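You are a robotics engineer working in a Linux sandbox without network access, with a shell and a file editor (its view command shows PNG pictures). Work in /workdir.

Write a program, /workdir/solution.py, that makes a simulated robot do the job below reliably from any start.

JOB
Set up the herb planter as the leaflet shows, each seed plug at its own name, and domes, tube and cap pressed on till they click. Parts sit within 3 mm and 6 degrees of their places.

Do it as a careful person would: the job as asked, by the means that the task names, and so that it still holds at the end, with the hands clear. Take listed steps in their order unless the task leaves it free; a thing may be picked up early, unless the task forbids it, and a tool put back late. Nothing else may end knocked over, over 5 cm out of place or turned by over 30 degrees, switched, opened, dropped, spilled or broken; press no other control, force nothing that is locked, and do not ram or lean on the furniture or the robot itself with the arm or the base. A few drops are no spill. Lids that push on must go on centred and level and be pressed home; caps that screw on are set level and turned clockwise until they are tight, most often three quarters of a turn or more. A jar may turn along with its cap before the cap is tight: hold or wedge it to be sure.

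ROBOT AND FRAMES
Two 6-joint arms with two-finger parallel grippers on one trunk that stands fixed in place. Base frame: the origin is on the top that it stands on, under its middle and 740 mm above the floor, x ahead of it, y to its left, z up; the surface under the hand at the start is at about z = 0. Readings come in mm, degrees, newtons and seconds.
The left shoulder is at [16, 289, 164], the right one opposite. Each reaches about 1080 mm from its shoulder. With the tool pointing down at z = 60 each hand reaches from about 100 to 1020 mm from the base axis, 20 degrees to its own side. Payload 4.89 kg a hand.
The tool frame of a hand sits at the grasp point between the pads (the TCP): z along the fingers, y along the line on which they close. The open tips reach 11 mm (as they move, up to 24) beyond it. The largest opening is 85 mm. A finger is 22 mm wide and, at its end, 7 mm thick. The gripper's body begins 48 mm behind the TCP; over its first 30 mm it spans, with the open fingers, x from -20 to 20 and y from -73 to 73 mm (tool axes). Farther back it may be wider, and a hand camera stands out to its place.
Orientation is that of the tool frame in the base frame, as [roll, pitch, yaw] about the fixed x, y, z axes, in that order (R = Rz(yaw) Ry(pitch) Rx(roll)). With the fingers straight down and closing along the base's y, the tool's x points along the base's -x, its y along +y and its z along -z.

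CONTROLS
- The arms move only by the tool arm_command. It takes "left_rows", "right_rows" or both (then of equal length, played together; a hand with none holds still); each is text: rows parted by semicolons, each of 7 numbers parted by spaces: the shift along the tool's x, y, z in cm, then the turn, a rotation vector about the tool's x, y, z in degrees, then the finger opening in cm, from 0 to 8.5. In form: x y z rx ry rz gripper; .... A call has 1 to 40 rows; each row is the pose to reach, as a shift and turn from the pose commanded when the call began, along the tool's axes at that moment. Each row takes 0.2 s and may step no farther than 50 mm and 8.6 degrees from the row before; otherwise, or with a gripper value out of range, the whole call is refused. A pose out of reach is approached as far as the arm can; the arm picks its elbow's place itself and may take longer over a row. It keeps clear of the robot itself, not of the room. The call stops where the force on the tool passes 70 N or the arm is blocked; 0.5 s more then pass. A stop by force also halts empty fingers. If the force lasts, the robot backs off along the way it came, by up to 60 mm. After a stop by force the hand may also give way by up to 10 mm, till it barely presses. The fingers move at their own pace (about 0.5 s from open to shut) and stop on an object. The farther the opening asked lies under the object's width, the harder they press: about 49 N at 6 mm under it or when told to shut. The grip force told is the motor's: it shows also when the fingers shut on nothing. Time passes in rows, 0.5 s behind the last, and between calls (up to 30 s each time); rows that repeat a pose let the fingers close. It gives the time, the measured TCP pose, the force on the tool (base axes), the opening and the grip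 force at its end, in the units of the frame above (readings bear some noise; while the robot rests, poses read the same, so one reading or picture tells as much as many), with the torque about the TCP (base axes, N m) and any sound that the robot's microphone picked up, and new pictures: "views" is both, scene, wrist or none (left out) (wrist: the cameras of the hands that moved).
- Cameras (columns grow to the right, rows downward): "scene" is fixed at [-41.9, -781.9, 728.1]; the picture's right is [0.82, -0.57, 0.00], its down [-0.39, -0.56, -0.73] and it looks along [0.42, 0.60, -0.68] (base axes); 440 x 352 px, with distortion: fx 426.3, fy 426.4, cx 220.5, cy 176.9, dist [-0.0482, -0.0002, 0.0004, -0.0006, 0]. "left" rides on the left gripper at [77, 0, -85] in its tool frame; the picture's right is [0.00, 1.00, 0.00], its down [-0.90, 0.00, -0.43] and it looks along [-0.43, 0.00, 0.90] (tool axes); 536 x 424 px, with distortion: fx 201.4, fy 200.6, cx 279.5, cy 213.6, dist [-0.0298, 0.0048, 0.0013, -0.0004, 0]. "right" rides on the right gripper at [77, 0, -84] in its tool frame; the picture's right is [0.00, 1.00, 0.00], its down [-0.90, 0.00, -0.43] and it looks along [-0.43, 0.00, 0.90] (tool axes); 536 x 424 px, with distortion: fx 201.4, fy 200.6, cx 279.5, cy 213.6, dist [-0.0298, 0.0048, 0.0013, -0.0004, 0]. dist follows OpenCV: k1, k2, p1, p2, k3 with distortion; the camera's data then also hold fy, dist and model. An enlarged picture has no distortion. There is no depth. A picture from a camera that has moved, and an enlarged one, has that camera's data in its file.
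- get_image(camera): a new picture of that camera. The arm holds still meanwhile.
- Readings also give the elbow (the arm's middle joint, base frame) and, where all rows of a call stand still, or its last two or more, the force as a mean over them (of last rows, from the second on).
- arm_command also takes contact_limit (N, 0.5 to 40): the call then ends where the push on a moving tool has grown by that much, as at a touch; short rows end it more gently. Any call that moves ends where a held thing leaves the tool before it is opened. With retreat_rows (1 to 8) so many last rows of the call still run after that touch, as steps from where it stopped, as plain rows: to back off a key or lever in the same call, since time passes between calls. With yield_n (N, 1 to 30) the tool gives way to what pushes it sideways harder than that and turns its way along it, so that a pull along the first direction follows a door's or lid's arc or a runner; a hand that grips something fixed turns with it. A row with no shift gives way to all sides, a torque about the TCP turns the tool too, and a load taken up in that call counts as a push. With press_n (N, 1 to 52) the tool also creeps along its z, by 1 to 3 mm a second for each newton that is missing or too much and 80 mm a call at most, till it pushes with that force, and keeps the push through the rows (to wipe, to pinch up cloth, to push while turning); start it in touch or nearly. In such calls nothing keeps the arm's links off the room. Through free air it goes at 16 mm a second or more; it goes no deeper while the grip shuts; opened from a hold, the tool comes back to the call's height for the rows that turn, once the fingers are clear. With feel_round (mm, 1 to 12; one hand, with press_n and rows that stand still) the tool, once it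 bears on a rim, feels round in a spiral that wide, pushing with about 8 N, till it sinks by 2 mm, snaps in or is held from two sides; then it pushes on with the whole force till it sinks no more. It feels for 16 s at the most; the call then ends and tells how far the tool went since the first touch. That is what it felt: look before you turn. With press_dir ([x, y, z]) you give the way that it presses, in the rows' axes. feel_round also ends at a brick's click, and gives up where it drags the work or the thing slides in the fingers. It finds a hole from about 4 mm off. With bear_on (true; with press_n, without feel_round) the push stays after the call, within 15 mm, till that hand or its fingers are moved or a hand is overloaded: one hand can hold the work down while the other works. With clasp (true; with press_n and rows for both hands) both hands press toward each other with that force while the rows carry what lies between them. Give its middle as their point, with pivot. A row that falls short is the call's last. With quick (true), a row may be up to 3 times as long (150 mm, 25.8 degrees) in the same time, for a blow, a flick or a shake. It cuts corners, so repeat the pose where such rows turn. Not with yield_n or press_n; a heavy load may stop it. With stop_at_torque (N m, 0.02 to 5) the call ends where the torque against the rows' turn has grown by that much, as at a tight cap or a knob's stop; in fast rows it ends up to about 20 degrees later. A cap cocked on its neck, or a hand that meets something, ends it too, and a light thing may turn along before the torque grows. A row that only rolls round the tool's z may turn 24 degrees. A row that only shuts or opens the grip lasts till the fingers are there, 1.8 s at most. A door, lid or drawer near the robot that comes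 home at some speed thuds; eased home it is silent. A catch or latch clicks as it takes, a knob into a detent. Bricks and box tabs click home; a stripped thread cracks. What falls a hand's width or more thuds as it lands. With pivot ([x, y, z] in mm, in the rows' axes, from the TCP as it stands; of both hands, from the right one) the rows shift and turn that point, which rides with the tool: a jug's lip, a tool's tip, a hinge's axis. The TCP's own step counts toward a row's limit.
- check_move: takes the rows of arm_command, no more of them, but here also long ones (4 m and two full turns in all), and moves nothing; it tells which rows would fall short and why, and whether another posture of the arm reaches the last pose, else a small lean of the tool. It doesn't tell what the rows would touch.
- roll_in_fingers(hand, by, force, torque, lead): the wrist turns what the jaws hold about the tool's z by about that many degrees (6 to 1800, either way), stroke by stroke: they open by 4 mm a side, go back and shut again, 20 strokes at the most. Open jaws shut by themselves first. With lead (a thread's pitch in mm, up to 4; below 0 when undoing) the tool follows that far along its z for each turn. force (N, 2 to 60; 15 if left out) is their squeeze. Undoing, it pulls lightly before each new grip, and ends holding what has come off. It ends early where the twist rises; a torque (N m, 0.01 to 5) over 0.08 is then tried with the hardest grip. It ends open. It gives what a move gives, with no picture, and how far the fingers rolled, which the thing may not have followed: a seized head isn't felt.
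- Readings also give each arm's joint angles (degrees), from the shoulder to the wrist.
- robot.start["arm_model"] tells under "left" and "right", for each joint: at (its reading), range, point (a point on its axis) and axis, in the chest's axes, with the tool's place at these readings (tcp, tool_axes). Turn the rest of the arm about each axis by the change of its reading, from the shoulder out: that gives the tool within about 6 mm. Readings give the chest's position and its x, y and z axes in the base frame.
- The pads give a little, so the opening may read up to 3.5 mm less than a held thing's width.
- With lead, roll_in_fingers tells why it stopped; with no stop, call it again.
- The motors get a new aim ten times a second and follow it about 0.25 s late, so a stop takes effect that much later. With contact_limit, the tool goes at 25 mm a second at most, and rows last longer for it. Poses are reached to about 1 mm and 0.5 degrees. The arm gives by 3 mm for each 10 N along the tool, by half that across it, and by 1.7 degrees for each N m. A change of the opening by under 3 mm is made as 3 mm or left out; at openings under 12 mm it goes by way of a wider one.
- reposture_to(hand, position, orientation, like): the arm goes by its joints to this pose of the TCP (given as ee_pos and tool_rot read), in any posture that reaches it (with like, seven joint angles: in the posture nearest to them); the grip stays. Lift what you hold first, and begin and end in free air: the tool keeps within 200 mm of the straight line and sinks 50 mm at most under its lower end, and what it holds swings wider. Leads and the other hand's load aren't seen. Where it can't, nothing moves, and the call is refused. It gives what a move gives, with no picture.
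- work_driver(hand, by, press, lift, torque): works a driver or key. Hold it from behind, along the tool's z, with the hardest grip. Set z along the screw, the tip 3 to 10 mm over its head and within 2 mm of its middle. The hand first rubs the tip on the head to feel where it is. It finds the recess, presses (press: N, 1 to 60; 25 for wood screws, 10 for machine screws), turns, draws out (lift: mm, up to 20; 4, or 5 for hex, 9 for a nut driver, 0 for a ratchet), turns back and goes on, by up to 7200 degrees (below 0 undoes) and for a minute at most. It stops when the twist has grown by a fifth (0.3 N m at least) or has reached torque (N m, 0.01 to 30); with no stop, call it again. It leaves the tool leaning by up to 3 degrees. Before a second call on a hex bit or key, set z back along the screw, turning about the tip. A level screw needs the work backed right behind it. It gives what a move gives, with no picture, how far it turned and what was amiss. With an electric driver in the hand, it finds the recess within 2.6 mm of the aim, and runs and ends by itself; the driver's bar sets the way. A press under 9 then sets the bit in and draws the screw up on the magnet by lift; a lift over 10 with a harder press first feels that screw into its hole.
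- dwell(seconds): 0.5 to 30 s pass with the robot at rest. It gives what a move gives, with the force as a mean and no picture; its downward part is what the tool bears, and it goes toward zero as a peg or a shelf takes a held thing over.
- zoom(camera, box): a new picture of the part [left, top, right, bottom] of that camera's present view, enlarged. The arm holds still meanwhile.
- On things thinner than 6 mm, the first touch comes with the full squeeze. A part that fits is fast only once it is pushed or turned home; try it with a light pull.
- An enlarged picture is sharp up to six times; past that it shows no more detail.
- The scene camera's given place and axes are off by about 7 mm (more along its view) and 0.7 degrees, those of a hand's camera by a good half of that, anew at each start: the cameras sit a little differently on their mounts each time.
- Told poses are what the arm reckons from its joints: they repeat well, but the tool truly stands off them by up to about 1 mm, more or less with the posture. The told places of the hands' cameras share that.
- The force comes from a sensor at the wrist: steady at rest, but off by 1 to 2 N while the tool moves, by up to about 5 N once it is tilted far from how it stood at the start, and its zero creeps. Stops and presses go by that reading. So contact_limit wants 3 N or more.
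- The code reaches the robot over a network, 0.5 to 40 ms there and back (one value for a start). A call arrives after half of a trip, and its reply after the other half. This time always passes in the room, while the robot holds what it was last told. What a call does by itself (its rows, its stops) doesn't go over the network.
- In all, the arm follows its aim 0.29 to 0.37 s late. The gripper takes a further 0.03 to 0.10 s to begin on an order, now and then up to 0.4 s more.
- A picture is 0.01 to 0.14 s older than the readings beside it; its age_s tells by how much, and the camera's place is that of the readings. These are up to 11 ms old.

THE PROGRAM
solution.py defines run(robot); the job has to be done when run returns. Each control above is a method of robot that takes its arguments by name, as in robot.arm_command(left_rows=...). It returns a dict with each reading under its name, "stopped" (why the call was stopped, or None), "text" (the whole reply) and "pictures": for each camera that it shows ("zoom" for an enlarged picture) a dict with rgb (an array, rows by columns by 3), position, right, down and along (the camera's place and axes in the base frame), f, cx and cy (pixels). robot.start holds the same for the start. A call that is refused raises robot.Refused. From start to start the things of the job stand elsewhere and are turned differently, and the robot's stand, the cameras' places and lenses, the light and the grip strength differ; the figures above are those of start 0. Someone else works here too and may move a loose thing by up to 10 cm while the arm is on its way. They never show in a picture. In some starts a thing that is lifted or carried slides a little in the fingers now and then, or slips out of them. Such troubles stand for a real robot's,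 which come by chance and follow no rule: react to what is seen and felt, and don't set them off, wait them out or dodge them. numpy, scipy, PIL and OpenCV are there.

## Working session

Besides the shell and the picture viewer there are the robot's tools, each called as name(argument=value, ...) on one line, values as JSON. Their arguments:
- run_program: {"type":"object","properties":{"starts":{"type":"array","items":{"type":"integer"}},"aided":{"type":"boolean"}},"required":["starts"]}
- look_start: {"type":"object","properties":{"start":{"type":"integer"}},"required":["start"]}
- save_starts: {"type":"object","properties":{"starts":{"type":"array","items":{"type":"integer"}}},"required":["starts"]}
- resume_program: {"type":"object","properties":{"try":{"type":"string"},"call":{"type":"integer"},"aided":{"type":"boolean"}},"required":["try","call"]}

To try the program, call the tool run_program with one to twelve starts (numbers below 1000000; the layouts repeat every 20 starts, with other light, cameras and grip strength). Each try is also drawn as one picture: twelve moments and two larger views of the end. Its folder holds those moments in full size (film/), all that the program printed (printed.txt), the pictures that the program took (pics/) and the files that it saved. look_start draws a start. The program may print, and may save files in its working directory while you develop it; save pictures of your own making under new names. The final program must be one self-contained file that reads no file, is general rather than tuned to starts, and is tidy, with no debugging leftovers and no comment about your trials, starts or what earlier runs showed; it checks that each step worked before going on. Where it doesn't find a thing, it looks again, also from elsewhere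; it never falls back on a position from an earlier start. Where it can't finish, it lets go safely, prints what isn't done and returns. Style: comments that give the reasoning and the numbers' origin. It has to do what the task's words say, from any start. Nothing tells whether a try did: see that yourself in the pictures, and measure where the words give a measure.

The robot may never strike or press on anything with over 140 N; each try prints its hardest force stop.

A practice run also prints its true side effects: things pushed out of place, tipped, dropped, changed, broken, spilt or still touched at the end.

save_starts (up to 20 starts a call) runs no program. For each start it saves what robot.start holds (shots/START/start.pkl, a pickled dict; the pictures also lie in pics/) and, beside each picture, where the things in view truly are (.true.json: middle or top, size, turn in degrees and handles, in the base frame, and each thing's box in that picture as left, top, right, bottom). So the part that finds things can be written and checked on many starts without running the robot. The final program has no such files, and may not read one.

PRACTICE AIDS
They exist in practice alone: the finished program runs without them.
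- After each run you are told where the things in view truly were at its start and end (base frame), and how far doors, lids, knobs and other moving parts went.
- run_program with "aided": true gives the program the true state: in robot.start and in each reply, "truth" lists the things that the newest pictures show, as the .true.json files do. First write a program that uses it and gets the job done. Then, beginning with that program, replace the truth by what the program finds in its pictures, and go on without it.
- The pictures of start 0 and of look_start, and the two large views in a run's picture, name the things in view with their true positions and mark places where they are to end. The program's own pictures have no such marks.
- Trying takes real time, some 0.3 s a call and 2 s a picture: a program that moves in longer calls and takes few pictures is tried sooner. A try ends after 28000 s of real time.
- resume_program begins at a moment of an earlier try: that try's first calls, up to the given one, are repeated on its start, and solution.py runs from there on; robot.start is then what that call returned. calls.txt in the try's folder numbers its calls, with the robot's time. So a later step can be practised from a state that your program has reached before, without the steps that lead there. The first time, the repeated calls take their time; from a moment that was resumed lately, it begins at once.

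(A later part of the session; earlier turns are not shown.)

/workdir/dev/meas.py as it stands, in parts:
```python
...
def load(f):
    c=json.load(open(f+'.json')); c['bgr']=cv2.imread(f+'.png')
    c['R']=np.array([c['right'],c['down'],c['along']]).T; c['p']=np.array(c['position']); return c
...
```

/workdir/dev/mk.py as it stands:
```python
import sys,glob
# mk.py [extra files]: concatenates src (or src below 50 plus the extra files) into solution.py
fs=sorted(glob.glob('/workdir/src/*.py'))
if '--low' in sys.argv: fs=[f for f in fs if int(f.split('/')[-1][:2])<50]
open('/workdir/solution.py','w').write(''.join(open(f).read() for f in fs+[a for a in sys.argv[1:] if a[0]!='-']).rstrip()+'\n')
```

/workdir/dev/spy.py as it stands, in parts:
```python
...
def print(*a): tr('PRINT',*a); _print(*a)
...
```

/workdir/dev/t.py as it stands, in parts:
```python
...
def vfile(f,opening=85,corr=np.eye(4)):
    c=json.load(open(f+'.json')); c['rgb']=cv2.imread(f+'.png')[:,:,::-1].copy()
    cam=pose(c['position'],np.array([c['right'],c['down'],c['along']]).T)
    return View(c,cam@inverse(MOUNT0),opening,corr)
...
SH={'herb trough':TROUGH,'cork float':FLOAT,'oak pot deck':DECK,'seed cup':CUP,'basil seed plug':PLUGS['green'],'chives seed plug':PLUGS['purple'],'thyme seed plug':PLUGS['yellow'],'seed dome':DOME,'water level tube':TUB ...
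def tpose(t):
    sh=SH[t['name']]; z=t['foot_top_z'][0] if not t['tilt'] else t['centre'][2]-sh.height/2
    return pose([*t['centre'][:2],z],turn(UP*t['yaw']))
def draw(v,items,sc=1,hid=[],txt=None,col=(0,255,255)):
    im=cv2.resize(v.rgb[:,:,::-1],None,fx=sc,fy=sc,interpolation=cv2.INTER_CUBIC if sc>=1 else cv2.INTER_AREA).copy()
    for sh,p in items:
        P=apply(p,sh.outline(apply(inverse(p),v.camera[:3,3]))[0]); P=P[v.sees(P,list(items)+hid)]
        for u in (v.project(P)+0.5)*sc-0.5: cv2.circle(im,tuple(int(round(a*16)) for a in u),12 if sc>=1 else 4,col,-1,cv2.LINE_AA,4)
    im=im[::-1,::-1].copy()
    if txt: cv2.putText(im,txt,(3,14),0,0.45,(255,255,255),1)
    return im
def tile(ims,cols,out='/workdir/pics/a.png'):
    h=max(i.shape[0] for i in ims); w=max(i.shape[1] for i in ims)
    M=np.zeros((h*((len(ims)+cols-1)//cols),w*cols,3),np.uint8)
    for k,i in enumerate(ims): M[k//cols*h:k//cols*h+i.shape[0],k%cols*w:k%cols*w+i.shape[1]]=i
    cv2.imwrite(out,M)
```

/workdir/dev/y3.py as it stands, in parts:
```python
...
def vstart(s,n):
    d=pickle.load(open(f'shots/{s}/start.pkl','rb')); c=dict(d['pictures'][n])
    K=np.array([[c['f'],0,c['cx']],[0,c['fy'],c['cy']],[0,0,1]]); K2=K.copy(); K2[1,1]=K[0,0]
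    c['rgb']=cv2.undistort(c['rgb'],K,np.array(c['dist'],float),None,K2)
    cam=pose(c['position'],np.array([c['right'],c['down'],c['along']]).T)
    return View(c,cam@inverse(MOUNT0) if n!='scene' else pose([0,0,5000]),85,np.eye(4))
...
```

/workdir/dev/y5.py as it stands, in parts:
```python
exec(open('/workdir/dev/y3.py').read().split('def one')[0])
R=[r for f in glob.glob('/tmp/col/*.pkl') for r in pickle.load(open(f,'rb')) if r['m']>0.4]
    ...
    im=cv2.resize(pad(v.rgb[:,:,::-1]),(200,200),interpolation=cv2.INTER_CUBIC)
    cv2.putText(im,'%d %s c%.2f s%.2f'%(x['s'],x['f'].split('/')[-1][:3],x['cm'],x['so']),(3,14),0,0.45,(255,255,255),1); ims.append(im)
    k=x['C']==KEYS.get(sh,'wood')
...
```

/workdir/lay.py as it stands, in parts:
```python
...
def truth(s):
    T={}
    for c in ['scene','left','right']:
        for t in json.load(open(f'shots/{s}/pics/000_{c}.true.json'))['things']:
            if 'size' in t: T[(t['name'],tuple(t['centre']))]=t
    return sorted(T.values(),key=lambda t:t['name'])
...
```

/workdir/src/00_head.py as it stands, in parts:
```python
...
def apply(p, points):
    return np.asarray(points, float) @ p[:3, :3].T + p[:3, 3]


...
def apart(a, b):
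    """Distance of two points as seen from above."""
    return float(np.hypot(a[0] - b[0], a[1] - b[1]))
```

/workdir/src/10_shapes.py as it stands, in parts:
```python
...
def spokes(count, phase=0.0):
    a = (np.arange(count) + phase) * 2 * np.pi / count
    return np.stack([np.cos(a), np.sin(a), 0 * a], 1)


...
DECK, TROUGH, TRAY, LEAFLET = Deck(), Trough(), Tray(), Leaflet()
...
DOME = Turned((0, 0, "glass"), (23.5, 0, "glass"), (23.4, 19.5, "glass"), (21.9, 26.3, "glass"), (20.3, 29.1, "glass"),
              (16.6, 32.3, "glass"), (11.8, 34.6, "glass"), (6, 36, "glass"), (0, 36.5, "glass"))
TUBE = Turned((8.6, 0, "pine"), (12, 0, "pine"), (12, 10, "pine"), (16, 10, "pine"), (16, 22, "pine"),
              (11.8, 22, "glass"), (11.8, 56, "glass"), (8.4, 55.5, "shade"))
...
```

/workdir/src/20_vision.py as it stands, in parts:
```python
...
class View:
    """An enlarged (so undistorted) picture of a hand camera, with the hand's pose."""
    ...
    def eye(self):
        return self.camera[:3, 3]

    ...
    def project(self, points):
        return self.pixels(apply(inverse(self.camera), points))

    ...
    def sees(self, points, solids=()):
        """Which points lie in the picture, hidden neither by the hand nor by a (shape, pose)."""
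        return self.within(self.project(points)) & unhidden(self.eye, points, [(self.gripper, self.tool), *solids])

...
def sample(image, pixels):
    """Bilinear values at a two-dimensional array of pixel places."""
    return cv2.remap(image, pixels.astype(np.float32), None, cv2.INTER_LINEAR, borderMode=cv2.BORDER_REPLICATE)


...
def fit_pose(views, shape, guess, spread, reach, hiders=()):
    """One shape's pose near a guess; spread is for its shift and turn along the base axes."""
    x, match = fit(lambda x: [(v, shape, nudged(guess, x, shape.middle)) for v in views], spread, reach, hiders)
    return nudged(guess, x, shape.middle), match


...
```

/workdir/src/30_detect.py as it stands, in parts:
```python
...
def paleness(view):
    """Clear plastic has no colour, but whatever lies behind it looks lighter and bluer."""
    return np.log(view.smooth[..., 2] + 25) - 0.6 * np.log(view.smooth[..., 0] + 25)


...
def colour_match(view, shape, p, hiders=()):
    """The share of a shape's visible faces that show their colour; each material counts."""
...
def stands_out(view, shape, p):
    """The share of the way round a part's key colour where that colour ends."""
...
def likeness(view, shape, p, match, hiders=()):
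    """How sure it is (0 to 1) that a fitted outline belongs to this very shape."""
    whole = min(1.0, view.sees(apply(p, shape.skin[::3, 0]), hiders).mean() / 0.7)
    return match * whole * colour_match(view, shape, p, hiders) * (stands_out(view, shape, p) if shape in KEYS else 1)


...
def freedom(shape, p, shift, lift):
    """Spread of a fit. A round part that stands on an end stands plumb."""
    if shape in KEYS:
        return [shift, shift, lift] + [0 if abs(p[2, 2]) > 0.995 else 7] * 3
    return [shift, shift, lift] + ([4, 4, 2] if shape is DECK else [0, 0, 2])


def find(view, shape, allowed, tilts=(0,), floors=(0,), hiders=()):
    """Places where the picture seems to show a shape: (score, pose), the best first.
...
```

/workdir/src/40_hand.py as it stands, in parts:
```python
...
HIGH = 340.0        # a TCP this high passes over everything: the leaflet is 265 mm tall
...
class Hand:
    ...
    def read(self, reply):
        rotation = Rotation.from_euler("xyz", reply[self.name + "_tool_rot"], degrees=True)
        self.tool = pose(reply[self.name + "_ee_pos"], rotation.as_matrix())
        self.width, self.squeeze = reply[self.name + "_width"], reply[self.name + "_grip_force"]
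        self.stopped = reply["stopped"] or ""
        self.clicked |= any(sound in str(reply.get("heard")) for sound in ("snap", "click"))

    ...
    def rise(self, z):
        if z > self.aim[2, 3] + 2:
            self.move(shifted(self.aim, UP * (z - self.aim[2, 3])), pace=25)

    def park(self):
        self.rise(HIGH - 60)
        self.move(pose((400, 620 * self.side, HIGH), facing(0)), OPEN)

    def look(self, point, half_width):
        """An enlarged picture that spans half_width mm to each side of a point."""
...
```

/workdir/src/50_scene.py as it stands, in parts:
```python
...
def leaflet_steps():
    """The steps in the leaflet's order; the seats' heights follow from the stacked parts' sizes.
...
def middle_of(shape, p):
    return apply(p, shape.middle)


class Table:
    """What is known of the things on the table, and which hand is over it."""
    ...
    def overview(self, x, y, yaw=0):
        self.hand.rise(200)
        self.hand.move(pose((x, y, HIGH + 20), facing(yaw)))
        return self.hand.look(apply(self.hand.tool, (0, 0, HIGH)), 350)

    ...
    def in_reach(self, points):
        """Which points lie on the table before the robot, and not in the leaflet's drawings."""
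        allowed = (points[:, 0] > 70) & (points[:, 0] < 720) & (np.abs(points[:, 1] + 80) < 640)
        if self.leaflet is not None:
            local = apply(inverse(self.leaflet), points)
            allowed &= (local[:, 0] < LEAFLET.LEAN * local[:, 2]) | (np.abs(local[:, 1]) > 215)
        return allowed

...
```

View /workdir/runs/031_start286/film.png

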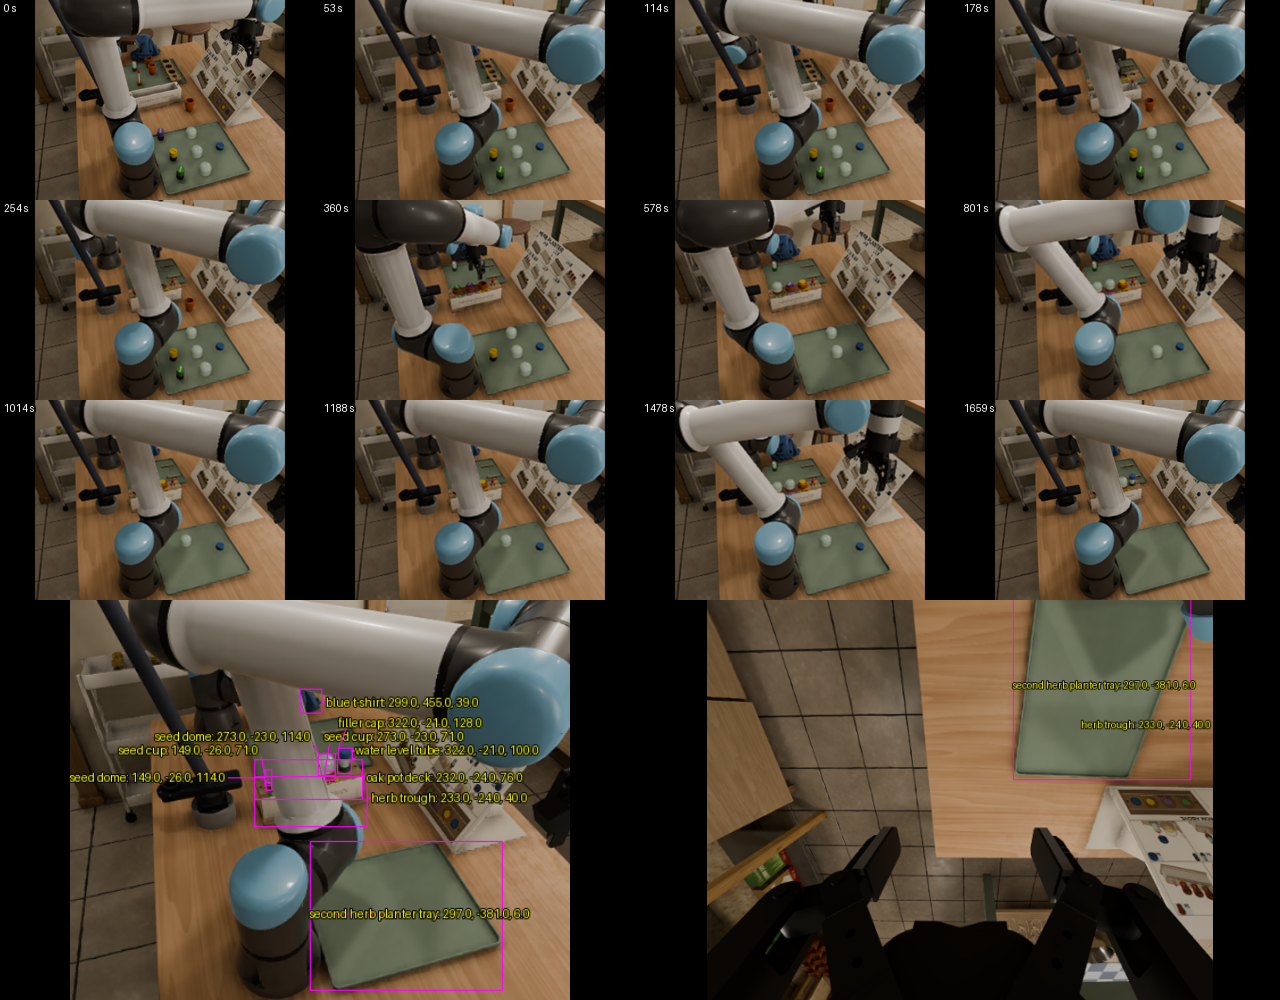

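run_program(starts=[286,250], aided=true)

```text
start 286: the program ran to its end; ended at 946 s after 505 calls; force stops 0; side effects: none; picture: runs/032_start286/film.png
truly, at the start (base frame, mm): herb trough middle [233.0, -24.0, 40.0], turned 2.0 degrees; cork float middle [191.0, 133.0, 53.0], turned -92.0 degrees; oak pot deck middle [388.0, 207.0, 22.0], turned -92.0 degrees; seed cup middle [286.0, 295.0, 35.0], turned -92.0 degrees; basil seed plug middle [200.0, -458.0, 29.0], turned -121.0 degrees; seed cup middle [284.0, 213.0, 35.0], turned -92.0 degrees; chives seed plug middle [187.0, -267.0, 29.0], turned 69.0 degrees; seed cup middle [368.0, -137.0, 31.0], turned -52.0 degrees; thyme seed plug middle [203.0, -378.0, 29.0], turned -41.0 degrees; seed dome middle [315.0, -285.0, 22.0], turned -141.0 degrees; seed dome middle [297.0, -381.0, 22.0], turned -91.0 degrees; seed dome middle [295.0, -461.0, 22.0], turned -91.0 degrees; water level tube middle [196.0, 283.0, 32.0], turned -92.0 degrees; filler cap middle [397.0, -383.0, 13.0], turned -91.0 degrees; herb planter leaflet middle [579.0, -82.0, 133.0], turned -90.0 degrees; second herb planter tray middle [297.0, -381.0, 6.0], turned -91.0 degrees
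truly, at the end (base frame, mm): herb trough middle [233.0, -24.0, 40.0], turned 2.0 degrees; cork float middle [323.0, -21.0, 65.0], turned -90.0 degrees; oak pot deck middle [234.0, -24.0, 76.0], turned 1.0 degrees; seed cup middle [150.0, -26.0, 71.0], turned -140.0 degrees; seed cup middle [274.0, -23.0, 71.0], turned -61.0 degrees; seed dome middle [274.0, -23.0, 114.0], turned -77.0 degrees; seed dome middle [150.0, -26.0, 114.0], turned -50.0 degrees; water level tube middle [324.0, -22.0, 100.0], turned -81.0 degrees; filler cap middle [324.0, -22.0, 128.0], turned -60.0 degrees; blue t-shirt middle [299.0, 455.0, 39.0], its own corners (two of the hem, then the upper outer ends) [[303.0, 378.0, 7.0], [272.0, 461.0, 2.0], [399.0, 475.0, 1.0], [227.0, 399.0, 3.0]], the middle of its top edge [374.0, 516.0, 7.0], 15% lying open; second herb planter tray middle [297.0, -381.0, 6.0], turned -91.0 degrees
dome 2: it isn't where it was seen
The planter is set up.

start 250: the program ran to its end; ended at 1045 s after 507 calls; force stops 0; side effects: none; picture: runs/032_start250/film.png
truly, at the start (base frame, mm): herb trough middle [370.0, -90.0, 40.0], turned -90.0 degrees; cork float middle [314.0, 135.0, 53.0], turned -91.0 degrees; oak pot deck middle [510.0, 213.0, 22.0], turned -91.0 degrees; seed cup middle [406.0, 299.0, 35.0], turned -91.0 degrees; basil seed plug middle [305.0, -465.0, 29.0], turned -120.0 degrees; seed cup middle [405.0, 217.0, 35.0], turned -91.0 degrees; chives seed plug middle [261.0, -303.0, 29.0], turned -45.0 degrees; seed cup middle [504.0, -100.0, 31.0], turned 139.0 degrees; thyme seed plug middle [305.0, -385.0, 29.0], turned -40.0 degrees; seed dome middle [383.0, -310.0, 22.0], turned -34.0 degrees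; seed dome middle [400.0, -385.0, 22.0], turned -90.0 degrees; seed dome middle [400.0, -465.0, 22.0], turned -90.0 degrees; filler cap middle [500.0, -385.0, 13.0], turned -90.0 degrees; herb planter leaflet middle [690.0, -133.0, 133.0], turned -89.0 degrees; first herb planter tray middle [410.0, 214.0, 8.0], turned -91.0 degrees; second herb planter tray middle [400.0, -385.0, 6.0], turned -90.0 degrees
truly, at the end (base frame, mm): herb trough middle [370.0, -90.0, 40.0], turned -90.0 degrees; cork float middle [370.0, -180.0, 65.0], turned -91.0 degrees; oak pot deck middle [371.0, -91.0, 76.0], turned -90.0 degrees; seed cup middle [371.0, -68.0, 71.0], turned -150.0 degrees; seed cup middle [371.0, -6.0, 71.0], turned -100.0 degrees; seed cup middle [371.0, -131.0, 71.0], turned 168.0 degrees; seed dome middle [371.0, -131.0, 114.0], turned 6.0 degrees; seed dome middle [371.0, -68.0, 114.0], turned -50.0 degrees; seed dome middle [371.0, -6.0, 114.0], turned -12.0 degrees; water level tube middle [371.0, -181.0, 100.0], turned -141.0 degrees; filler cap middle [371.0, -181.0, 128.0], turned -30.0 degrees; blue t-shirt middle [399.0, 455.0, 39.0], its own corners (two of the hem, then the upper outer ends) [[403.0, 378.0, 7.0], [372.0, 461.0, 2.0], [499.0, 475.0, 1.0], [327.0, 399.0, 3.0]], the middle of its top edge [474.0, 516.0, 7.0], 15% lying open; second herb planter tray middle [400.0, -385.0, 6.0], turned -90.0 degrees
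dome 1: it isn't where it was seen
The planter is set up.
```

```bash
cd /workdir && mkdir -p keep && for s in 286 250; do d=$(ls -d runs/*_start$s | tail -1); cp -r $d/pics keep/$s; cp $d/calls.txt keep/$s/; echo $d $(ls keep/$s | wc -l); done; du -sh keep; ls keep/286 | sed -n 10,16p
```

```text
runs/032_start286 253
runs/032_start250 257
81M	keep
009_zoom.png
012_zoom.json
012_zoom.png
016_zoom.json
016_zoom.png
019_zoom.json
019_zoom.png
```

```bash
cd /workdir && cat > dev/z1.py <<'EOF'
# dome scores in the overviews of a kept try
exec(open('/workdir/dev/y3.py').read().split('def one')[0])
ims=[]
for s,lo in ((286,255),(250,255)):
    T=truth(s%20); tp=[tpose(t) for t in T if t['name']=='seed dome']; n=0
    for f in sorted(glob.glob(f'keep/{s}/*zoom*.png')):
        k=int(f.split('/')[-1][:3]); v=vfile(f[:-4])
        if k<lo or v.eye[2]<435 or not v.sees(apply(tp[1],DOME.skin[:,0])).all(): continue
        n+=1
        if n>4: break
        F=find(v,DOME,lambda P:(P[:,0]>70)&(P[:,0]<520)&(P[:,1]<-170)&(P[:,1]>-720),(0,),(2,))[:4]
        print(s,k,[(round(f,2),p[:2,3].round().tolist(),'c%.2f s%.2f'%(colour_match(v,DOME,p),stands_out(v,DOME,p))) for f,p in F],'grain %.3f'%v.grain)
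        ims.append(draw(v,[],0.8)[90:]); cv2.putText(ims[-1],f'{s} {k}',(3,14),0,0.45,(255,255,255),1)
tile(ims,4)
EOF
python dev/z1.py
```

```text
286 269 [(0.61, [292.0, -466.0], 'c1.00 s1.00'), (0.28, [294.0, -385.0], 'c1.00 s0.88'), (0.14, [311.0, -291.0], 'c1.00 s0.88'), (0.11, [167.0, -269.0], 'c1.00 s0.62')] grain 0.008
286 299 [(0.22, [311.0, -290.0], 'c1.00 s0.79'), (0.12, [293.0, -382.0], 'c1.00 s0.75'), (0.11, [168.0, -273.0], 'c1.00 s0.58'), (0.1, [411.0, -491.0], 'c0.99 s0.67')] grain 0.008
286 304 [(0.16, [312.0, -285.0], 'c1.00 s0.71'), (0.13, [295.0, -378.0], 'c1.00 s0.58'), (0.1, [168.0, -261.0], 'c0.90 s0.71'), (0.09, [419.0, -274.0], 'c1.00 s0.54')] grain 0.005
286 308 [(0.27, [311.0, -289.0], 'c1.00 s0.88'), (0.12, [410.0, -495.0], 'c1.00 s0.71'), (0.09, [167.0, -274.0], 'c1.00 s0.58'), (0.09, [426.0, -282.0], 'c0.99 s0.58')] grain 0.008
250 270 [(0.27, [383.0, -313.0], 'c1.00 s0.83'), (0.24, [400.0, -389.0], 'c1.00 s0.67'), (0.21, [400.0, -470.0], 'c1.00 s0.62'), (0.09, [359.0, -195.0], 'c0.84 s0.67')] grain 0.007
250 272 [(0.29, [401.0, -472.0], 'c1.00 s0.79'), (0.22, [400.0, -390.0], 'c1.00 s0.50'), (0.19, [383.0, -314.0], 'c1.00 s0.67'), (0.12, [520.0, -278.0], 'c1.00 s0.58')] grain 0.007
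250 274 [(0.23, [401.0, -394.0], 'c1.00 s0.50'), (0.14, [384.0, -320.0], 'c1.00 s0.46'), (0.11, [259.0, -283.0], 'c0.93 s0.58'), (0.09, [518.0, -283.0], 'c1.00 s0.54')] grain 0.007
250 276 [(0.24, [383.0, -313.0], 'c1.00 s0.71'), (0.23, [402.0, -470.0], 'c1.00 s0.67'), (0.2, [400.0, -389.0], 'c1.00 s0.54'), (0.15, [367.0, -200.0], 'c0.87 s0.79')] grain 0.007
```

View /workdir/pics/a.png

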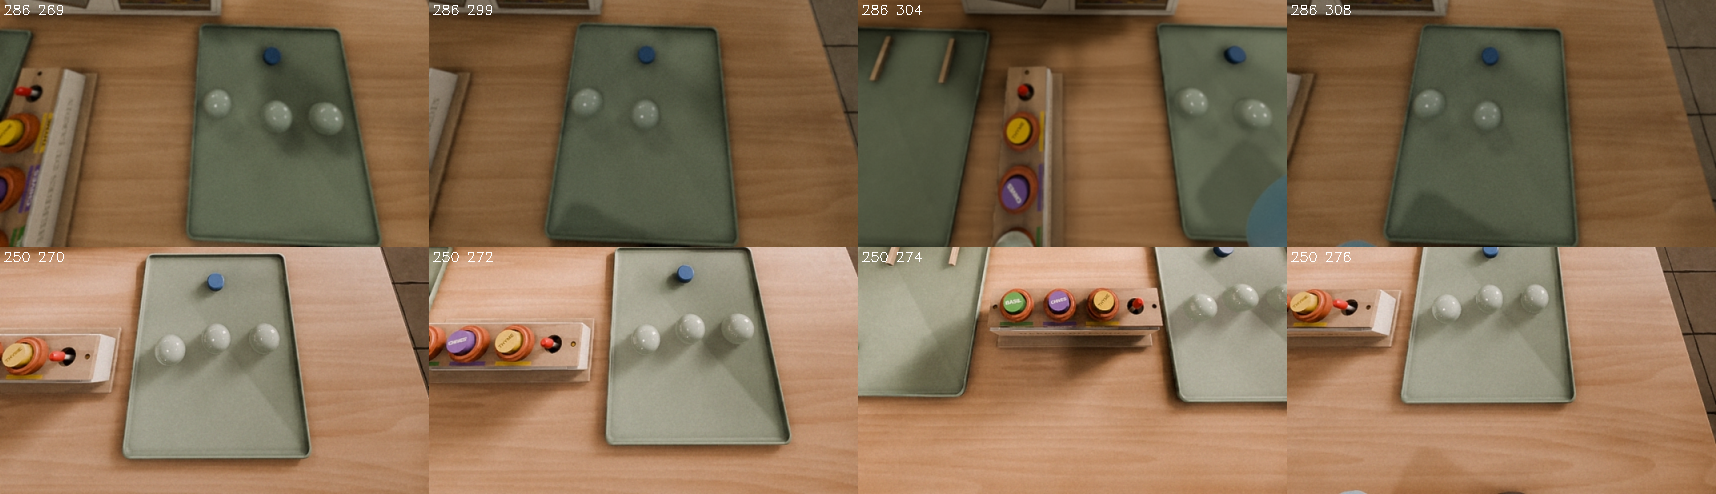

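```bash
cd /workdir && cat > dev/gather3.py <<'EOF'
import pickle
def run(robot):
    table=Table(robot,leaflet_steps()); L=[]
    table.left.park(); table.right.rise(HIGH)
    for hand,stations,shape in ((table.right,((360,-410,0),(470,-250,0)),DOME),(table.left,((360,220,0),),TUBE)):
        table.hand=hand
        for st in stations:
            v=table.overview(*st); kept=[]
            for f,p in find(v,shape,lambda P:table.in_reach(P)&(P[:,0]<520),(0,),(2,)):
                if len(kept)<(6 if shape is DOME else 3) and all(apart(p[:3,3],q[:3,3])>30 for q in kept):
                    kept.append(p)
                    L.append((shape is DOME,f,p,[(z.rgb,z.f,z.centre,z.camera,z.tool) for z in (hand.look(middle_of(shape,p),w) for w in (170,))]))
        hand.park()
    pickle.dump(L,open('log.pkl','wb'))
EOF
python dev/mk.py dev/gather3.py
```

```text
(no output)
```

run_program(starts=[286,250,255,203], aided=true)

```text
start 286: the program ran to its end; ended at 19 s after 24 calls; force stops 0; side effects: none; picture: runs/033_start286/film.png
truly, at the start (base frame, mm): herb trough middle [233.0, -24.0, 40.0], turned 2.0 degrees; cork float middle [191.0, 133.0, 53.0], turned -92.0 degrees; oak pot deck middle [388.0, 207.0, 22.0], turned -92.0 degrees; seed cup middle [286.0, 295.0, 35.0], turned -92.0 degrees; basil seed plug middle [200.0, -458.0, 29.0], turned -121.0 degrees; seed cup middle [284.0, 213.0, 35.0], turned -92.0 degrees; chives seed plug middle [187.0, -267.0, 29.0], turned 69.0 degrees; seed cup middle [368.0, -137.0, 31.0], turned -52.0 degrees; thyme seed plug middle [203.0, -378.0, 29.0], turned -41.0 degrees; seed dome middle [315.0, -285.0, 22.0], turned -141.0 degrees; seed dome middle [297.0, -381.0, 22.0], turned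 -91.0 degrees; seed dome middle [295.0, -461.0, 22.0], turned -91.0 degrees; water level tube middle [196.0, 283.0, 32.0], turned -92.0 degrees; filler cap middle [397.0, -383.0, 13.0], turned -91.0 degrees; herb planter leaflet middle [579.0, -82.0, 133.0], turned -90.0 degrees; second herb planter tray middle [297.0, -381.0, 6.0], turned -91.0 degrees
truly, at the end (base frame, mm): herb trough middle [233.0, -24.0, 40.0], turned 2.0 degrees; oak pot deck middle [388.0, 207.0, 22.0], turned -92.0 degrees; basil seed plug middle [200.0, -458.0, 29.0], turned -121.0 degrees; chives seed plug middle [187.0, -267.0, 29.0], turned 69.0 degrees; seed cup middle [368.0, -137.0, 31.0], turned -52.0 degrees; thyme seed plug middle [203.0, -378.0, 29.0], turned -41.0 degrees; seed dome middle [315.0, -285.0, 22.0], turned -141.0 degrees; seed dome middle [297.0, -381.0, 22.0], turned -91.0 degrees; seed dome middle [295.0, -461.0, 22.0], turned -91.0 degrees; filler cap middle [397.0, -383.0, 13.0], turned -91.0 degrees; blue t-shirt middle [299.0, 455.0, 39.0], its own corners (two of the hem, then the upper outer ends) [[303.0, 378.0, 7.0], [272.0, 461.0, 2.0], [399.0, 475.0, 1.0], [227.0, 399.0, 3.0]], the middle of its top edge [374.0, 516.0, 7.0], 15% lying open; second herb planter tray middle [297.0, -381.0, 6.0], turned -91.0 degrees

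start 250: the program ran to its end; ended at 21 s after 24 calls; force stops 0; side effects: none; picture: runs/033_start250/film.png
truly, at the start (base frame, mm): herb trough middle [370.0, -90.0, 40.0], turned -90.0 degrees; cork float middle [314.0, 135.0, 53.0], turned -91.0 degrees; oak pot deck middle [510.0, 213.0, 22.0], turned -91.0 degrees; seed cup middle [406.0, 299.0, 35.0], turned -91.0 degrees; basil seed plug middle [305.0, -465.0, 29.0], turned -120.0 degrees; seed cup middle [405.0, 217.0, 35.0], turned -91.0 degrees; chives seed plug middle [261.0, -303.0, 29.0], turned -45.0 degrees; seed cup middle [504.0, -100.0, 31.0], turned 139.0 degrees; thyme seed plug middle [305.0, -385.0, 29.0], turned -40.0 degrees; seed dome middle [383.0, -310.0, 22.0], turned -34.0 degrees; seed dome middle [400.0, -385.0, 22.0], turned -90.0 degrees; seed dome middle [400.0, -465.0, 22.0], turned -90.0 degrees; filler cap middle [500.0, -385.0, 13.0], turned -90.0 degrees; herb planter leaflet middle [690.0, -133.0, 133.0], turned -89.0 degrees; first herb planter tray middle [410.0, 214.0, 8.0], turned -91.0 degrees; second herb planter tray middle [400.0, -385.0, 6.0], turned -90.0 degrees
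truly, at the end (base frame, mm): herb trough middle [370.0, -90.0, 40.0], turned -90.0 degrees; cork float middle [314.0, 135.0, 53.0], turned -91.0 degrees; oak pot deck middle [510.0, 213.0, 22.0], turned -91.0 degrees; seed cup middle [406.0, 299.0, 35.0], turned -91.0 degrees; basil seed plug middle [305.0, -465.0, 29.0], turned -120.0 degrees; seed cup middle [405.0, 217.0, 35.0], turned -91.0 degrees; chives seed plug middle [261.0, -303.0, 29.0], turned -45.0 degrees; seed cup middle [504.0, -100.0, 31.0], turned 139.0 degrees; thyme seed plug middle [305.0, -385.0, 29.0], turned -40.0 degrees; seed dome middle [383.0, -310.0, 22.0], turned -34.0 degrees; seed dome middle [400.0, -385.0, 22.0], turned -90.0 degrees; seed dome middle [400.0, -465.0, 22.0], turned -90.0 degrees; water level tube middle [316.0, 285.0, 32.0], turned -91.0 degrees; filler cap middle [500.0, -385.0, 13.0], turned -90.0 degrees; blue t-shirt middle [399.0, 455.0, 39.0], its own corners (two of the hem, then the upper outer ends) [[403.0, 378.0, 7.0], [372.0, 461.0, 2.0], [499.0, 475.0, 1.0], [327.0, 399.0, 3.0]], the middle of its top edge [474.0, 516.0, 7.0], 15% lying open; second herb planter tray middle [400.0, -385.0, 6.0], turned -90.0 degrees

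start 255: the program ran to its end; ended at 20 s after 23 calls; force stops 0; side effects: none; picture: runs/033_start255/film.png
truly, at the start (base frame, mm): herb trough middle [355.0, -103.0, 40.0], turned -169.0 degrees; cork float middle [289.0, 135.0, 53.0], turned -91.0 degrees; oak pot deck middle [485.0, 212.0, 22.0], turned -91.0 degrees; seed cup middle [381.0, 298.0, 35.0], turned -91.0 degrees; basil seed plug middle [306.0, -482.0, 29.0], turned -118.0 degrees; seed cup middle [380.0, 216.0, 35.0], turned -91.0 degrees; chives seed plug middle [260.0, -306.0, 29.0], turned 76.0 degrees; seed cup middle [480.0, 20.0, 31.0], turned 100.0 degrees; thyme seed plug middle [303.0, -403.0, 29.0], turned -38.0 degrees; seed dome middle [408.0, -309.0, 22.0], turned -68.0 degrees; seed dome middle [398.0, -398.0, 22.0], turned -88.0 degrees; seed dome middle [401.0, -478.0, 22.0], turned -88.0 degrees; water level tube middle [291.0, 285.0, 32.0], turned -91.0 degrees; filler cap middle [498.0, -394.0, 13.0], turned -88.0 degrees; herb planter leaflet middle [692.0, -85.0, 133.0], turned -91.0 degrees; second herb planter tray middle [398.0, -398.0, 6.0], turned -88.0 degrees
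truly, at the end (base frame, mm): herb trough middle [355.0, -103.0, 40.0], turned -169.0 degrees; cork float middle [289.0, 135.0, 53.0], turned -91.0 degrees; oak pot deck middle [485.0, 212.0, 22.0], turned -91.0 degrees; seed cup middle [381.0, 298.0, 35.0], turned -91.0 degrees; basil seed plug middle [306.0, -482.0, 29.0], turned -118.0 degrees; seed cup middle [380.0, 216.0, 35.0], turned -91.0 degrees; chives seed plug middle [260.0, -306.0, 29.0], turned 76.0 degrees; seed cup middle [480.0, 20.0, 31.0], turned 100.0 degrees; thyme seed plug middle [303.0, -403.0, 29.0], turned -38.0 degrees; seed dome middle [408.0, -309.0, 22.0], turned -68.0 degrees; seed dome middle [398.0, -398.0, 22.0], turned -88.0 degrees; seed dome middle [401.0, -478.0, 22.0], turned -88.0 degrees; water level tube middle [291.0, 285.0, 32.0], turned -91.0 degrees; filler cap middle [498.0, -394.0, 13.0], turned -88.0 degrees; blue t-shirt middle [399.0, 455.0, 39.0], its own corners (two of the hem, then the upper outer ends) [[403.0, 378.0, 7.0], [372.0, 461.0, 2.0], [499.0, 475.0, 1.0], [327.0, 399.0, 3.0]], the middle of its top edge [474.0, 516.0, 7.0], 15% lying open; second herb planter tray middle [398.0, -398.0, 6.0], turned -88.0 degrees

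start 203: the program ran to its end; ended at 20 s after 23 calls; force stops 0; side effects: none; picture: runs/033_start203/film.png
truly, at the start (base frame, mm): herb trough middle [269.0, -80.0, 40.0], turned -93.0 degrees; cork float middle [203.0, 127.0, 53.0], turned -89.0 degrees; oak pot deck middle [397.0, 210.0, 22.0], turned -89.0 degrees; seed cup middle [290.0, 293.0, 35.0], turned -89.0 degrees; basil seed plug middle [203.0, -460.0, 29.0], turned -121.0 degrees; seed cup middle [292.0, 211.0, 35.0], turned -89.0 degrees; chives seed plug middle [204.0, -314.0, 29.0], turned 100.0 degrees; seed cup middle [398.0, -82.0, 31.0], turned 138.0 degrees; thyme seed plug middle [204.0, -380.0, 29.0], turned -41.0 degrees; seed dome middle [300.0, -301.0, 22.0], turned -91.0 degrees; seed dome middle [299.0, -381.0, 22.0], turned -91.0 degrees; seed dome middle [298.0, -461.0, 22.0], turned -91.0 degrees; water level tube middle [201.0, 277.0, 32.0], turned -89.0 degrees; filler cap middle [399.0, -382.0, 13.0], turned -91.0 degrees; herb planter leaflet middle [574.0, -46.0, 133.0], turned -89.0 degrees; second herb planter tray middle [299.0, -381.0, 6.0], turned -91.0 degrees
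truly, at the end (base frame, mm): herb trough middle [269.0, -80.0, 40.0], turned -93.0 degrees; cork float middle [203.0, 127.0, 53.0], turned -89.0 degrees; oak pot deck middle [397.0, 210.0, 22.0], turned -89.0 degrees; seed cup middle [290.0, 293.0, 35.0], turned -89.0 degrees; basil seed plug middle [203.0, -460.0, 29.0], turned -121.0 degrees; seed cup middle [292.0, 211.0, 35.0], turned -89.0 degrees; chives seed plug middle [204.0, -314.0, 29.0], turned 100.0 degrees; seed cup middle [398.0, -82.0, 31.0], turned 138.0 degrees; thyme seed plug middle [204.0, -380.0, 29.0], turned -41.0 degrees; seed dome middle [300.0, -301.0, 22.0], turned -91.0 degrees; seed dome middle [299.0, -381.0, 22.0], turned -91.0 degrees; seed dome middle [298.0, -461.0, 22.0], turned -91.0 degrees; water level tube middle [201.0, 277.0, 32.0], turned -89.0 degrees; filler cap middle [399.0, -382.0, 13.0], turned -91.0 degrees; blue t-shirt middle [299.0, 455.0, 39.0], its own corners (two of the hem, then the upper outer ends) [[303.0, 378.0, 7.0], [272.0, 461.0, 2.0], [399.0, 475.0, 1.0], [227.0, 399.0, 3.0]], the middle of its top edge [374.0, 516.0, 7.0], 15% lying open; second herb planter tray middle [299.0, -381.0, 6.0], turned -91.0 degrees
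```

```bash
cd /workdir && python dev/mk.py && for s in 286 250 255 203; do cp $(ls -d runs/*_start$s | tail -1)/log.pkl keep/z$s.pkl; done; cat > dev/z2.py <<'EOF'
exec(open('/workdir/dev/y3.py').read().split('def one')[0])
ims=[]
for s in (286,250,255,203):
    T=truth(s%20); out={}
    for dome,f,p,Z in pickle.load(open(f'keep/z{s}.pkl','rb')):
        sh=DOME if dome else TUBE; true=any(SH.get(t['name']) is sh and apart(t['centre'],p[:3,3])<18 for t in T)
        rgb,ff,c,cam,tool=Z[0]; v=View(dict(rgb=rgb,f=ff,cx=c[0],cy=c[1],right=cam[:3,0],down=cam[:3,1],along=cam[:3,2],position=cam[:3,3]),tool,85,np.eye(4))
        q,m=fit_pose([v],sh,p,freedom(sh,p,3,4),8); l=likeness(v,sh,q,m)
        out.setdefault(('dome' if dome else 'tube','T' if true else 'F'),[]).append('%.2f>%.2f'%(f,l)+('(m%.2f)'%m if true else ''))
        if true and dome and l<0.35:
            u=v.project(middle_of(sh,q)).astype(int); ims.append(np.hstack([cv2.resize(draw(v,it,1)[::-1,::-1][max(u[1]-45,0):u[1]+45,max(u[0]-45,0):u[0]+45],(180,180),interpolation=cv2.INTER_CUBIC) for it in([],[(sh,q)])]))
    for k in sorted(out): print(s,*k,*out[k])
if ims: tile(ims[:10],5)
EOF
python dev/z2.py
```

```text
286 dome F 0.10>0.05 0.09>0.08 0.08>0.07 0.11>0.07 0.11>0.04 0.10>0.06
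286 dome T 0.18>0.18(m0.20) 0.14>0.16(m0.16) 0.11>0.21(m0.22) 0.18>0.25(m0.25) 0.12>0.18(m0.24) 0.12>0.17(m0.22)
286 tube F 0.47>0.59 0.03>0.03
250 dome F 0.18>0.15 0.10>0.09 0.08>0.06 0.15>0.07 0.13>0.08 0.12>0.09
250 dome T 0.22>0.28(m0.40) 0.20>0.28(m0.38) 0.20>0.28(m0.48) 0.31>0.36(m0.46) 0.24>0.28(m0.41) 0.19>0.25(m0.40)
250 tube T 0.50>0.55(m0.55)
255 dome F 0.19>0.09 0.14>0.05 0.13>0.09 0.16>0.11 0.11>0.05 0.10>0.06
255 dome T 0.48>0.63(m0.63) 0.34>0.44(m0.51) 0.27>0.36(m0.36) 0.76>0.79(m0.79) 0.48>0.55(m0.55) 0.20>0.56(m0.56)
255 tube T 0.44>0.58(m0.63)
203 dome F 0.67>0.74 0.14>0.09 0.12>0.09 0.09>0.05 0.60>0.70 0.13>0.12 0.10>0.10 0.10>0.09
203 dome T 0.63>0.84(m0.84) 0.63>0.83(m0.83) 0.59>0.67(m0.67) 0.58>0.66(m0.66)
203 tube T 0.57>0.62(m0.65)
```

View /workdir/pics/a.png

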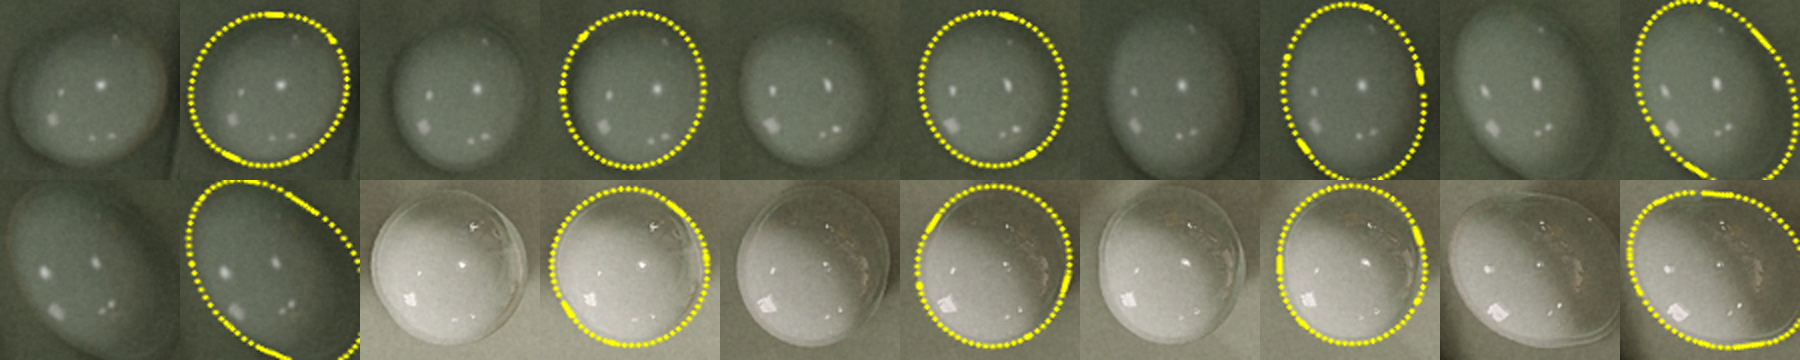

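```bash
cd /workdir && cat > dev/z3.py <<'EOF'
exec(open('/workdir/dev/y3.py').read().split('def one')[0])
def alltruth(s):
    T={}
    for k in [int(x.split('/')[1]) for x in glob.glob('shots/*')]:
        if k%20==s%20:
            for t in truth(k):
                if not any(u['name']==t['name'] and apart(u['centre'],t['centre'])<9 for u in T.values()): T[len(T)]=t
    return list(T.values())
def blob(view,shape,p):
    pixels = view.project(apply(p, shape.skin[:, 0])); ways = spokes(24)[:, :2]
    brim = pixels[(pixels @ ways.T).argmax(0)]; c=brim.mean(0)
    r=sample(paleness(view), c+(brim-c)*np.array([0.2,0.4,0.6,1.25])[:,None,None])
    return np.median(r[:3])-np.percentile(r[3],80), np.percentile(r[:3],25)-np.percentile(r[3],75), np.median(r[2])-np.percentile(r[3],80)
def one(s):
    T=alltruth(s); R=[]; lx=[t for t in T if 'leaflet' in t['name']]; xm=lx[0]['centre'][0]-90
    ok=lambda P:(P[:,0]>70)&(P[:,0]<xm)&(np.abs(P[:,1]+80)<640)
    hid=[(TROUGH,tpose(t)) for t in T if t['name']=='herb trough']
    V=[vstart(s,n) for n in('left','right')]
    if s in(286,250): V+=[v for v in (vfile(f[:-4]) for f in sorted(glob.glob(f'keep/{s}/*zoom*.png')) if int(f.split('/')[-1][:3])<280) if v.eye[2]>435]
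    for v in V:
        kept=[]
        for f,p in find(v,DOME,ok,(0,),(2,),hid):
            if f<0.08 or any(apart(p[:3,3],q)<30 for q in kept): continue
            kept.append(p[:3,3]); d,n=min((apart(t['centre'],p[:3,3]),t['name']) for t in T)
            R.append(('T' if n=='seed dome' and d<30 else 'F',f,*blob(v,DOME,p),s,n[-6:] if d<60 else str(p[:2,3].round())))
    return R
if __name__=='__main__':
    R=sum(Pool(2).map(one,sorted(int(x.split('/')[1]) for x in glob.glob('shots/*')),1),[]); pickle.dump(R,open('keep/blob.pkl','wb'))
    for k in (1,2,3,4):
        for c in 'TF': print(k,c,np.percentile([r[k] for r in R if r[0]==c],[0,1,5,25,50,75,95,99,100]))
        print('  weak T',np.percentile([r[k] for r in R if r[0]=='T' and r[1]<0.25],[0,5,25,50,75]),'top F',[(round(float(r[k]),2),round(r[1],2),*r[5:]) for r in sorted((r for r in R if r[0]=='F'),key=lambda r:-r[k])[:5]])
EOF
OMP_NUM_THREADS=1 OPENBLAS_NUM_THREADS=1 python dev/z3.py
```

```text
1 T [0.08 0.08 0.12 0.23 0.35 0.46 0.61 0.72 0.78]
1 F [0.08 0.08 0.08 0.09 0.11 0.13 0.33 0.5  0.7 ]
  weak T [0.08 0.09 0.14 0.18 0.22] top F [(0.7, 0.7, 15, 'r tray'), (0.66, 0.66, 304, 'r tray'), (0.6, 0.6, 104, 'r tray'), (0.6, 0.6, 278, 'r tray'), (0.57, 0.57, 208, 'r tray')]
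2 T [-0.14 -0.09  0.    0.1   0.16  0.18  0.24  0.27  0.43]
2 F [-0.36 -0.14 -0.05 -0.02  0.    0.04  0.17  0.21  0.46]
  weak T [-0.1  -0.04  0.04  0.08  0.15] top F [(0.46, np.float64(0.13), 250, '[382. -11.]'), (0.26, 0.53, 258, 'r tray'), (0.26, 0.7, 15, 'r tray'), (0.26, 0.51, 257, 'r tray'), (0.26, 0.57, 208, 'r tray')]
3 T [-0.18 -0.14 -0.03  0.08  0.13  0.16  0.21  0.25  0.42]
3 F [-0.35 -0.21 -0.07 -0.03 -0.01  0.03  0.15  0.19  0.54]
  weak T [-0.15 -0.11  0.02  0.08  0.12] top F [(0.54, np.float64(0.13), 250, '[382. -11.]'), (0.25, 0.57, 208, 'r tray'), (0.24, 0.53, 258, 'r tray'), (0.24, 0.6, 104, 'r tray'), (0.22, 0.6, 278, 'r tray')]
4 T [-0.13 -0.11  0.    0.09  0.15  0.18  0.24  0.28  0.43]
4 F [-0.31 -0.15 -0.06 -0.03 -0.01  0.02  0.16  0.21  0.33]
  weak T [-0.13 -0.09  0.03  0.06  0.12] top F [(0.33, np.float64(0.13), 250, '[382. -11.]'), (0.26, 0.57, 208, 'r tray'), (0.26, 0.51, 257, 'r tray'), (0.26, 0.53, 258, 'r tray'), (0.25, 0.7, 15, 'r tray')]
```

```bash
cd /workdir && sed -i "s/t\['name'\]) for t in T)$/t['name']) for t in T if 'tray' not in t['name'])/" dev/z3.py && OMP_NUM_THREADS=1 OPENBLAS_NUM_THREADS=1 python dev/z3.py | sed 's/np.float64//g' | head -9; python - <<'EOF'
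import pickle,numpy as np
np.set_printoptions(precision=2,suppress=True)
R=pickle.load(open('/workdir/keep/blob.pkl','rb'))
for k in (2,3):
  for c in 'TF':
    s=np.array([r[1]+np.clip(1.5*(r[k]-0.03),0,0.2) for r in R if r[0]==c]); o=np.array([r[1] for r in R if r[0]==c])
    print(k,c,len(s),np.percentile(s,[0,1,5,25,50,75,95,99,100]),'>.35: %d (was %d)  >.15: %d (was %d)'%((s>.35).sum(),(o>.35).sum(),(s>.15).sum(),(o>.15).sum()))
EOF
```

```text
1 T [0.08 0.08 0.12 0.23 0.35 0.45 0.6  0.71 0.78]
1 F [0.08 0.08 0.08 0.09 0.11 0.13 0.17 0.21 0.27]
  weak T [0.08 0.09 0.14 0.19 0.22] top F [(0.27, 0.27, 250, 'ed cup'), (0.25, 0.25, 308, '[538. 119.]'), (0.25, 0.25, 208, '[534. 113.]'), (0.24, (0.24), 201, '[484. 100.]'), (0.23, 0.23, 228, '[546. 106.]')]
2 T [-0.14 -0.1  -0.    0.11  0.16  0.19  0.24  0.26  0.43]
2 F [-0.36 -0.17 -0.05 -0.02 -0.    0.02  0.09  0.15  0.46]
  weak T [-0.11 -0.07  0.04  0.08  0.15] top F [(0.46, (0.13), 250, '[382. -11.]'), (0.23, 0.13, 235, 'd plug'), (0.19, 0.16, 286, 'd plug'), (0.19, (0.14), 104, '[349. -23.]'), (0.18, (0.19), 280, '[ 440. -154.]')]
3 T [-0.18 -0.14 -0.03  0.09  0.13  0.16  0.21  0.25  0.42]
3 F [-0.35 -0.21 -0.07 -0.03 -0.01  0.02  0.08  0.13  0.54]
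  weak T [-0.15 -0.12  0.01  0.07  0.12] top F [(0.54, (0.13), 250, '[382. -11.]'), (0.18, (0.11), 0, '[ 427. -150.]'), (0.17, (0.14), 241, '[497.  82.]'), (0.15, 0.13, 241, '[485. 106.]'), (0.15, 0.21, 2, '[528.  98.]')]
2 T 359 [0.08 0.1  0.16 0.34 0.53 0.64 0.8  0.91 0.98] >.35: 261 (was 178)  >.15: 342 (was 321)
2 F 964 [0.08 0.08 0.08 0.09 0.11 0.14 0.23 0.33 0.44] >.35: 6 (was 0)  >.15: 185 (was 95)
3 T 359 [0.08 0.11 0.16 0.31 0.5  0.62 0.8  0.91 0.98] >.35: 252 (was 178)  >.15: 343 (was 321)
3 F 964 [0.08 0.08 0.08 0.09 0.11 0.13 0.21 0.32 0.42] >.35: 3 (was 0)  >.15: 167 (was 95)
```

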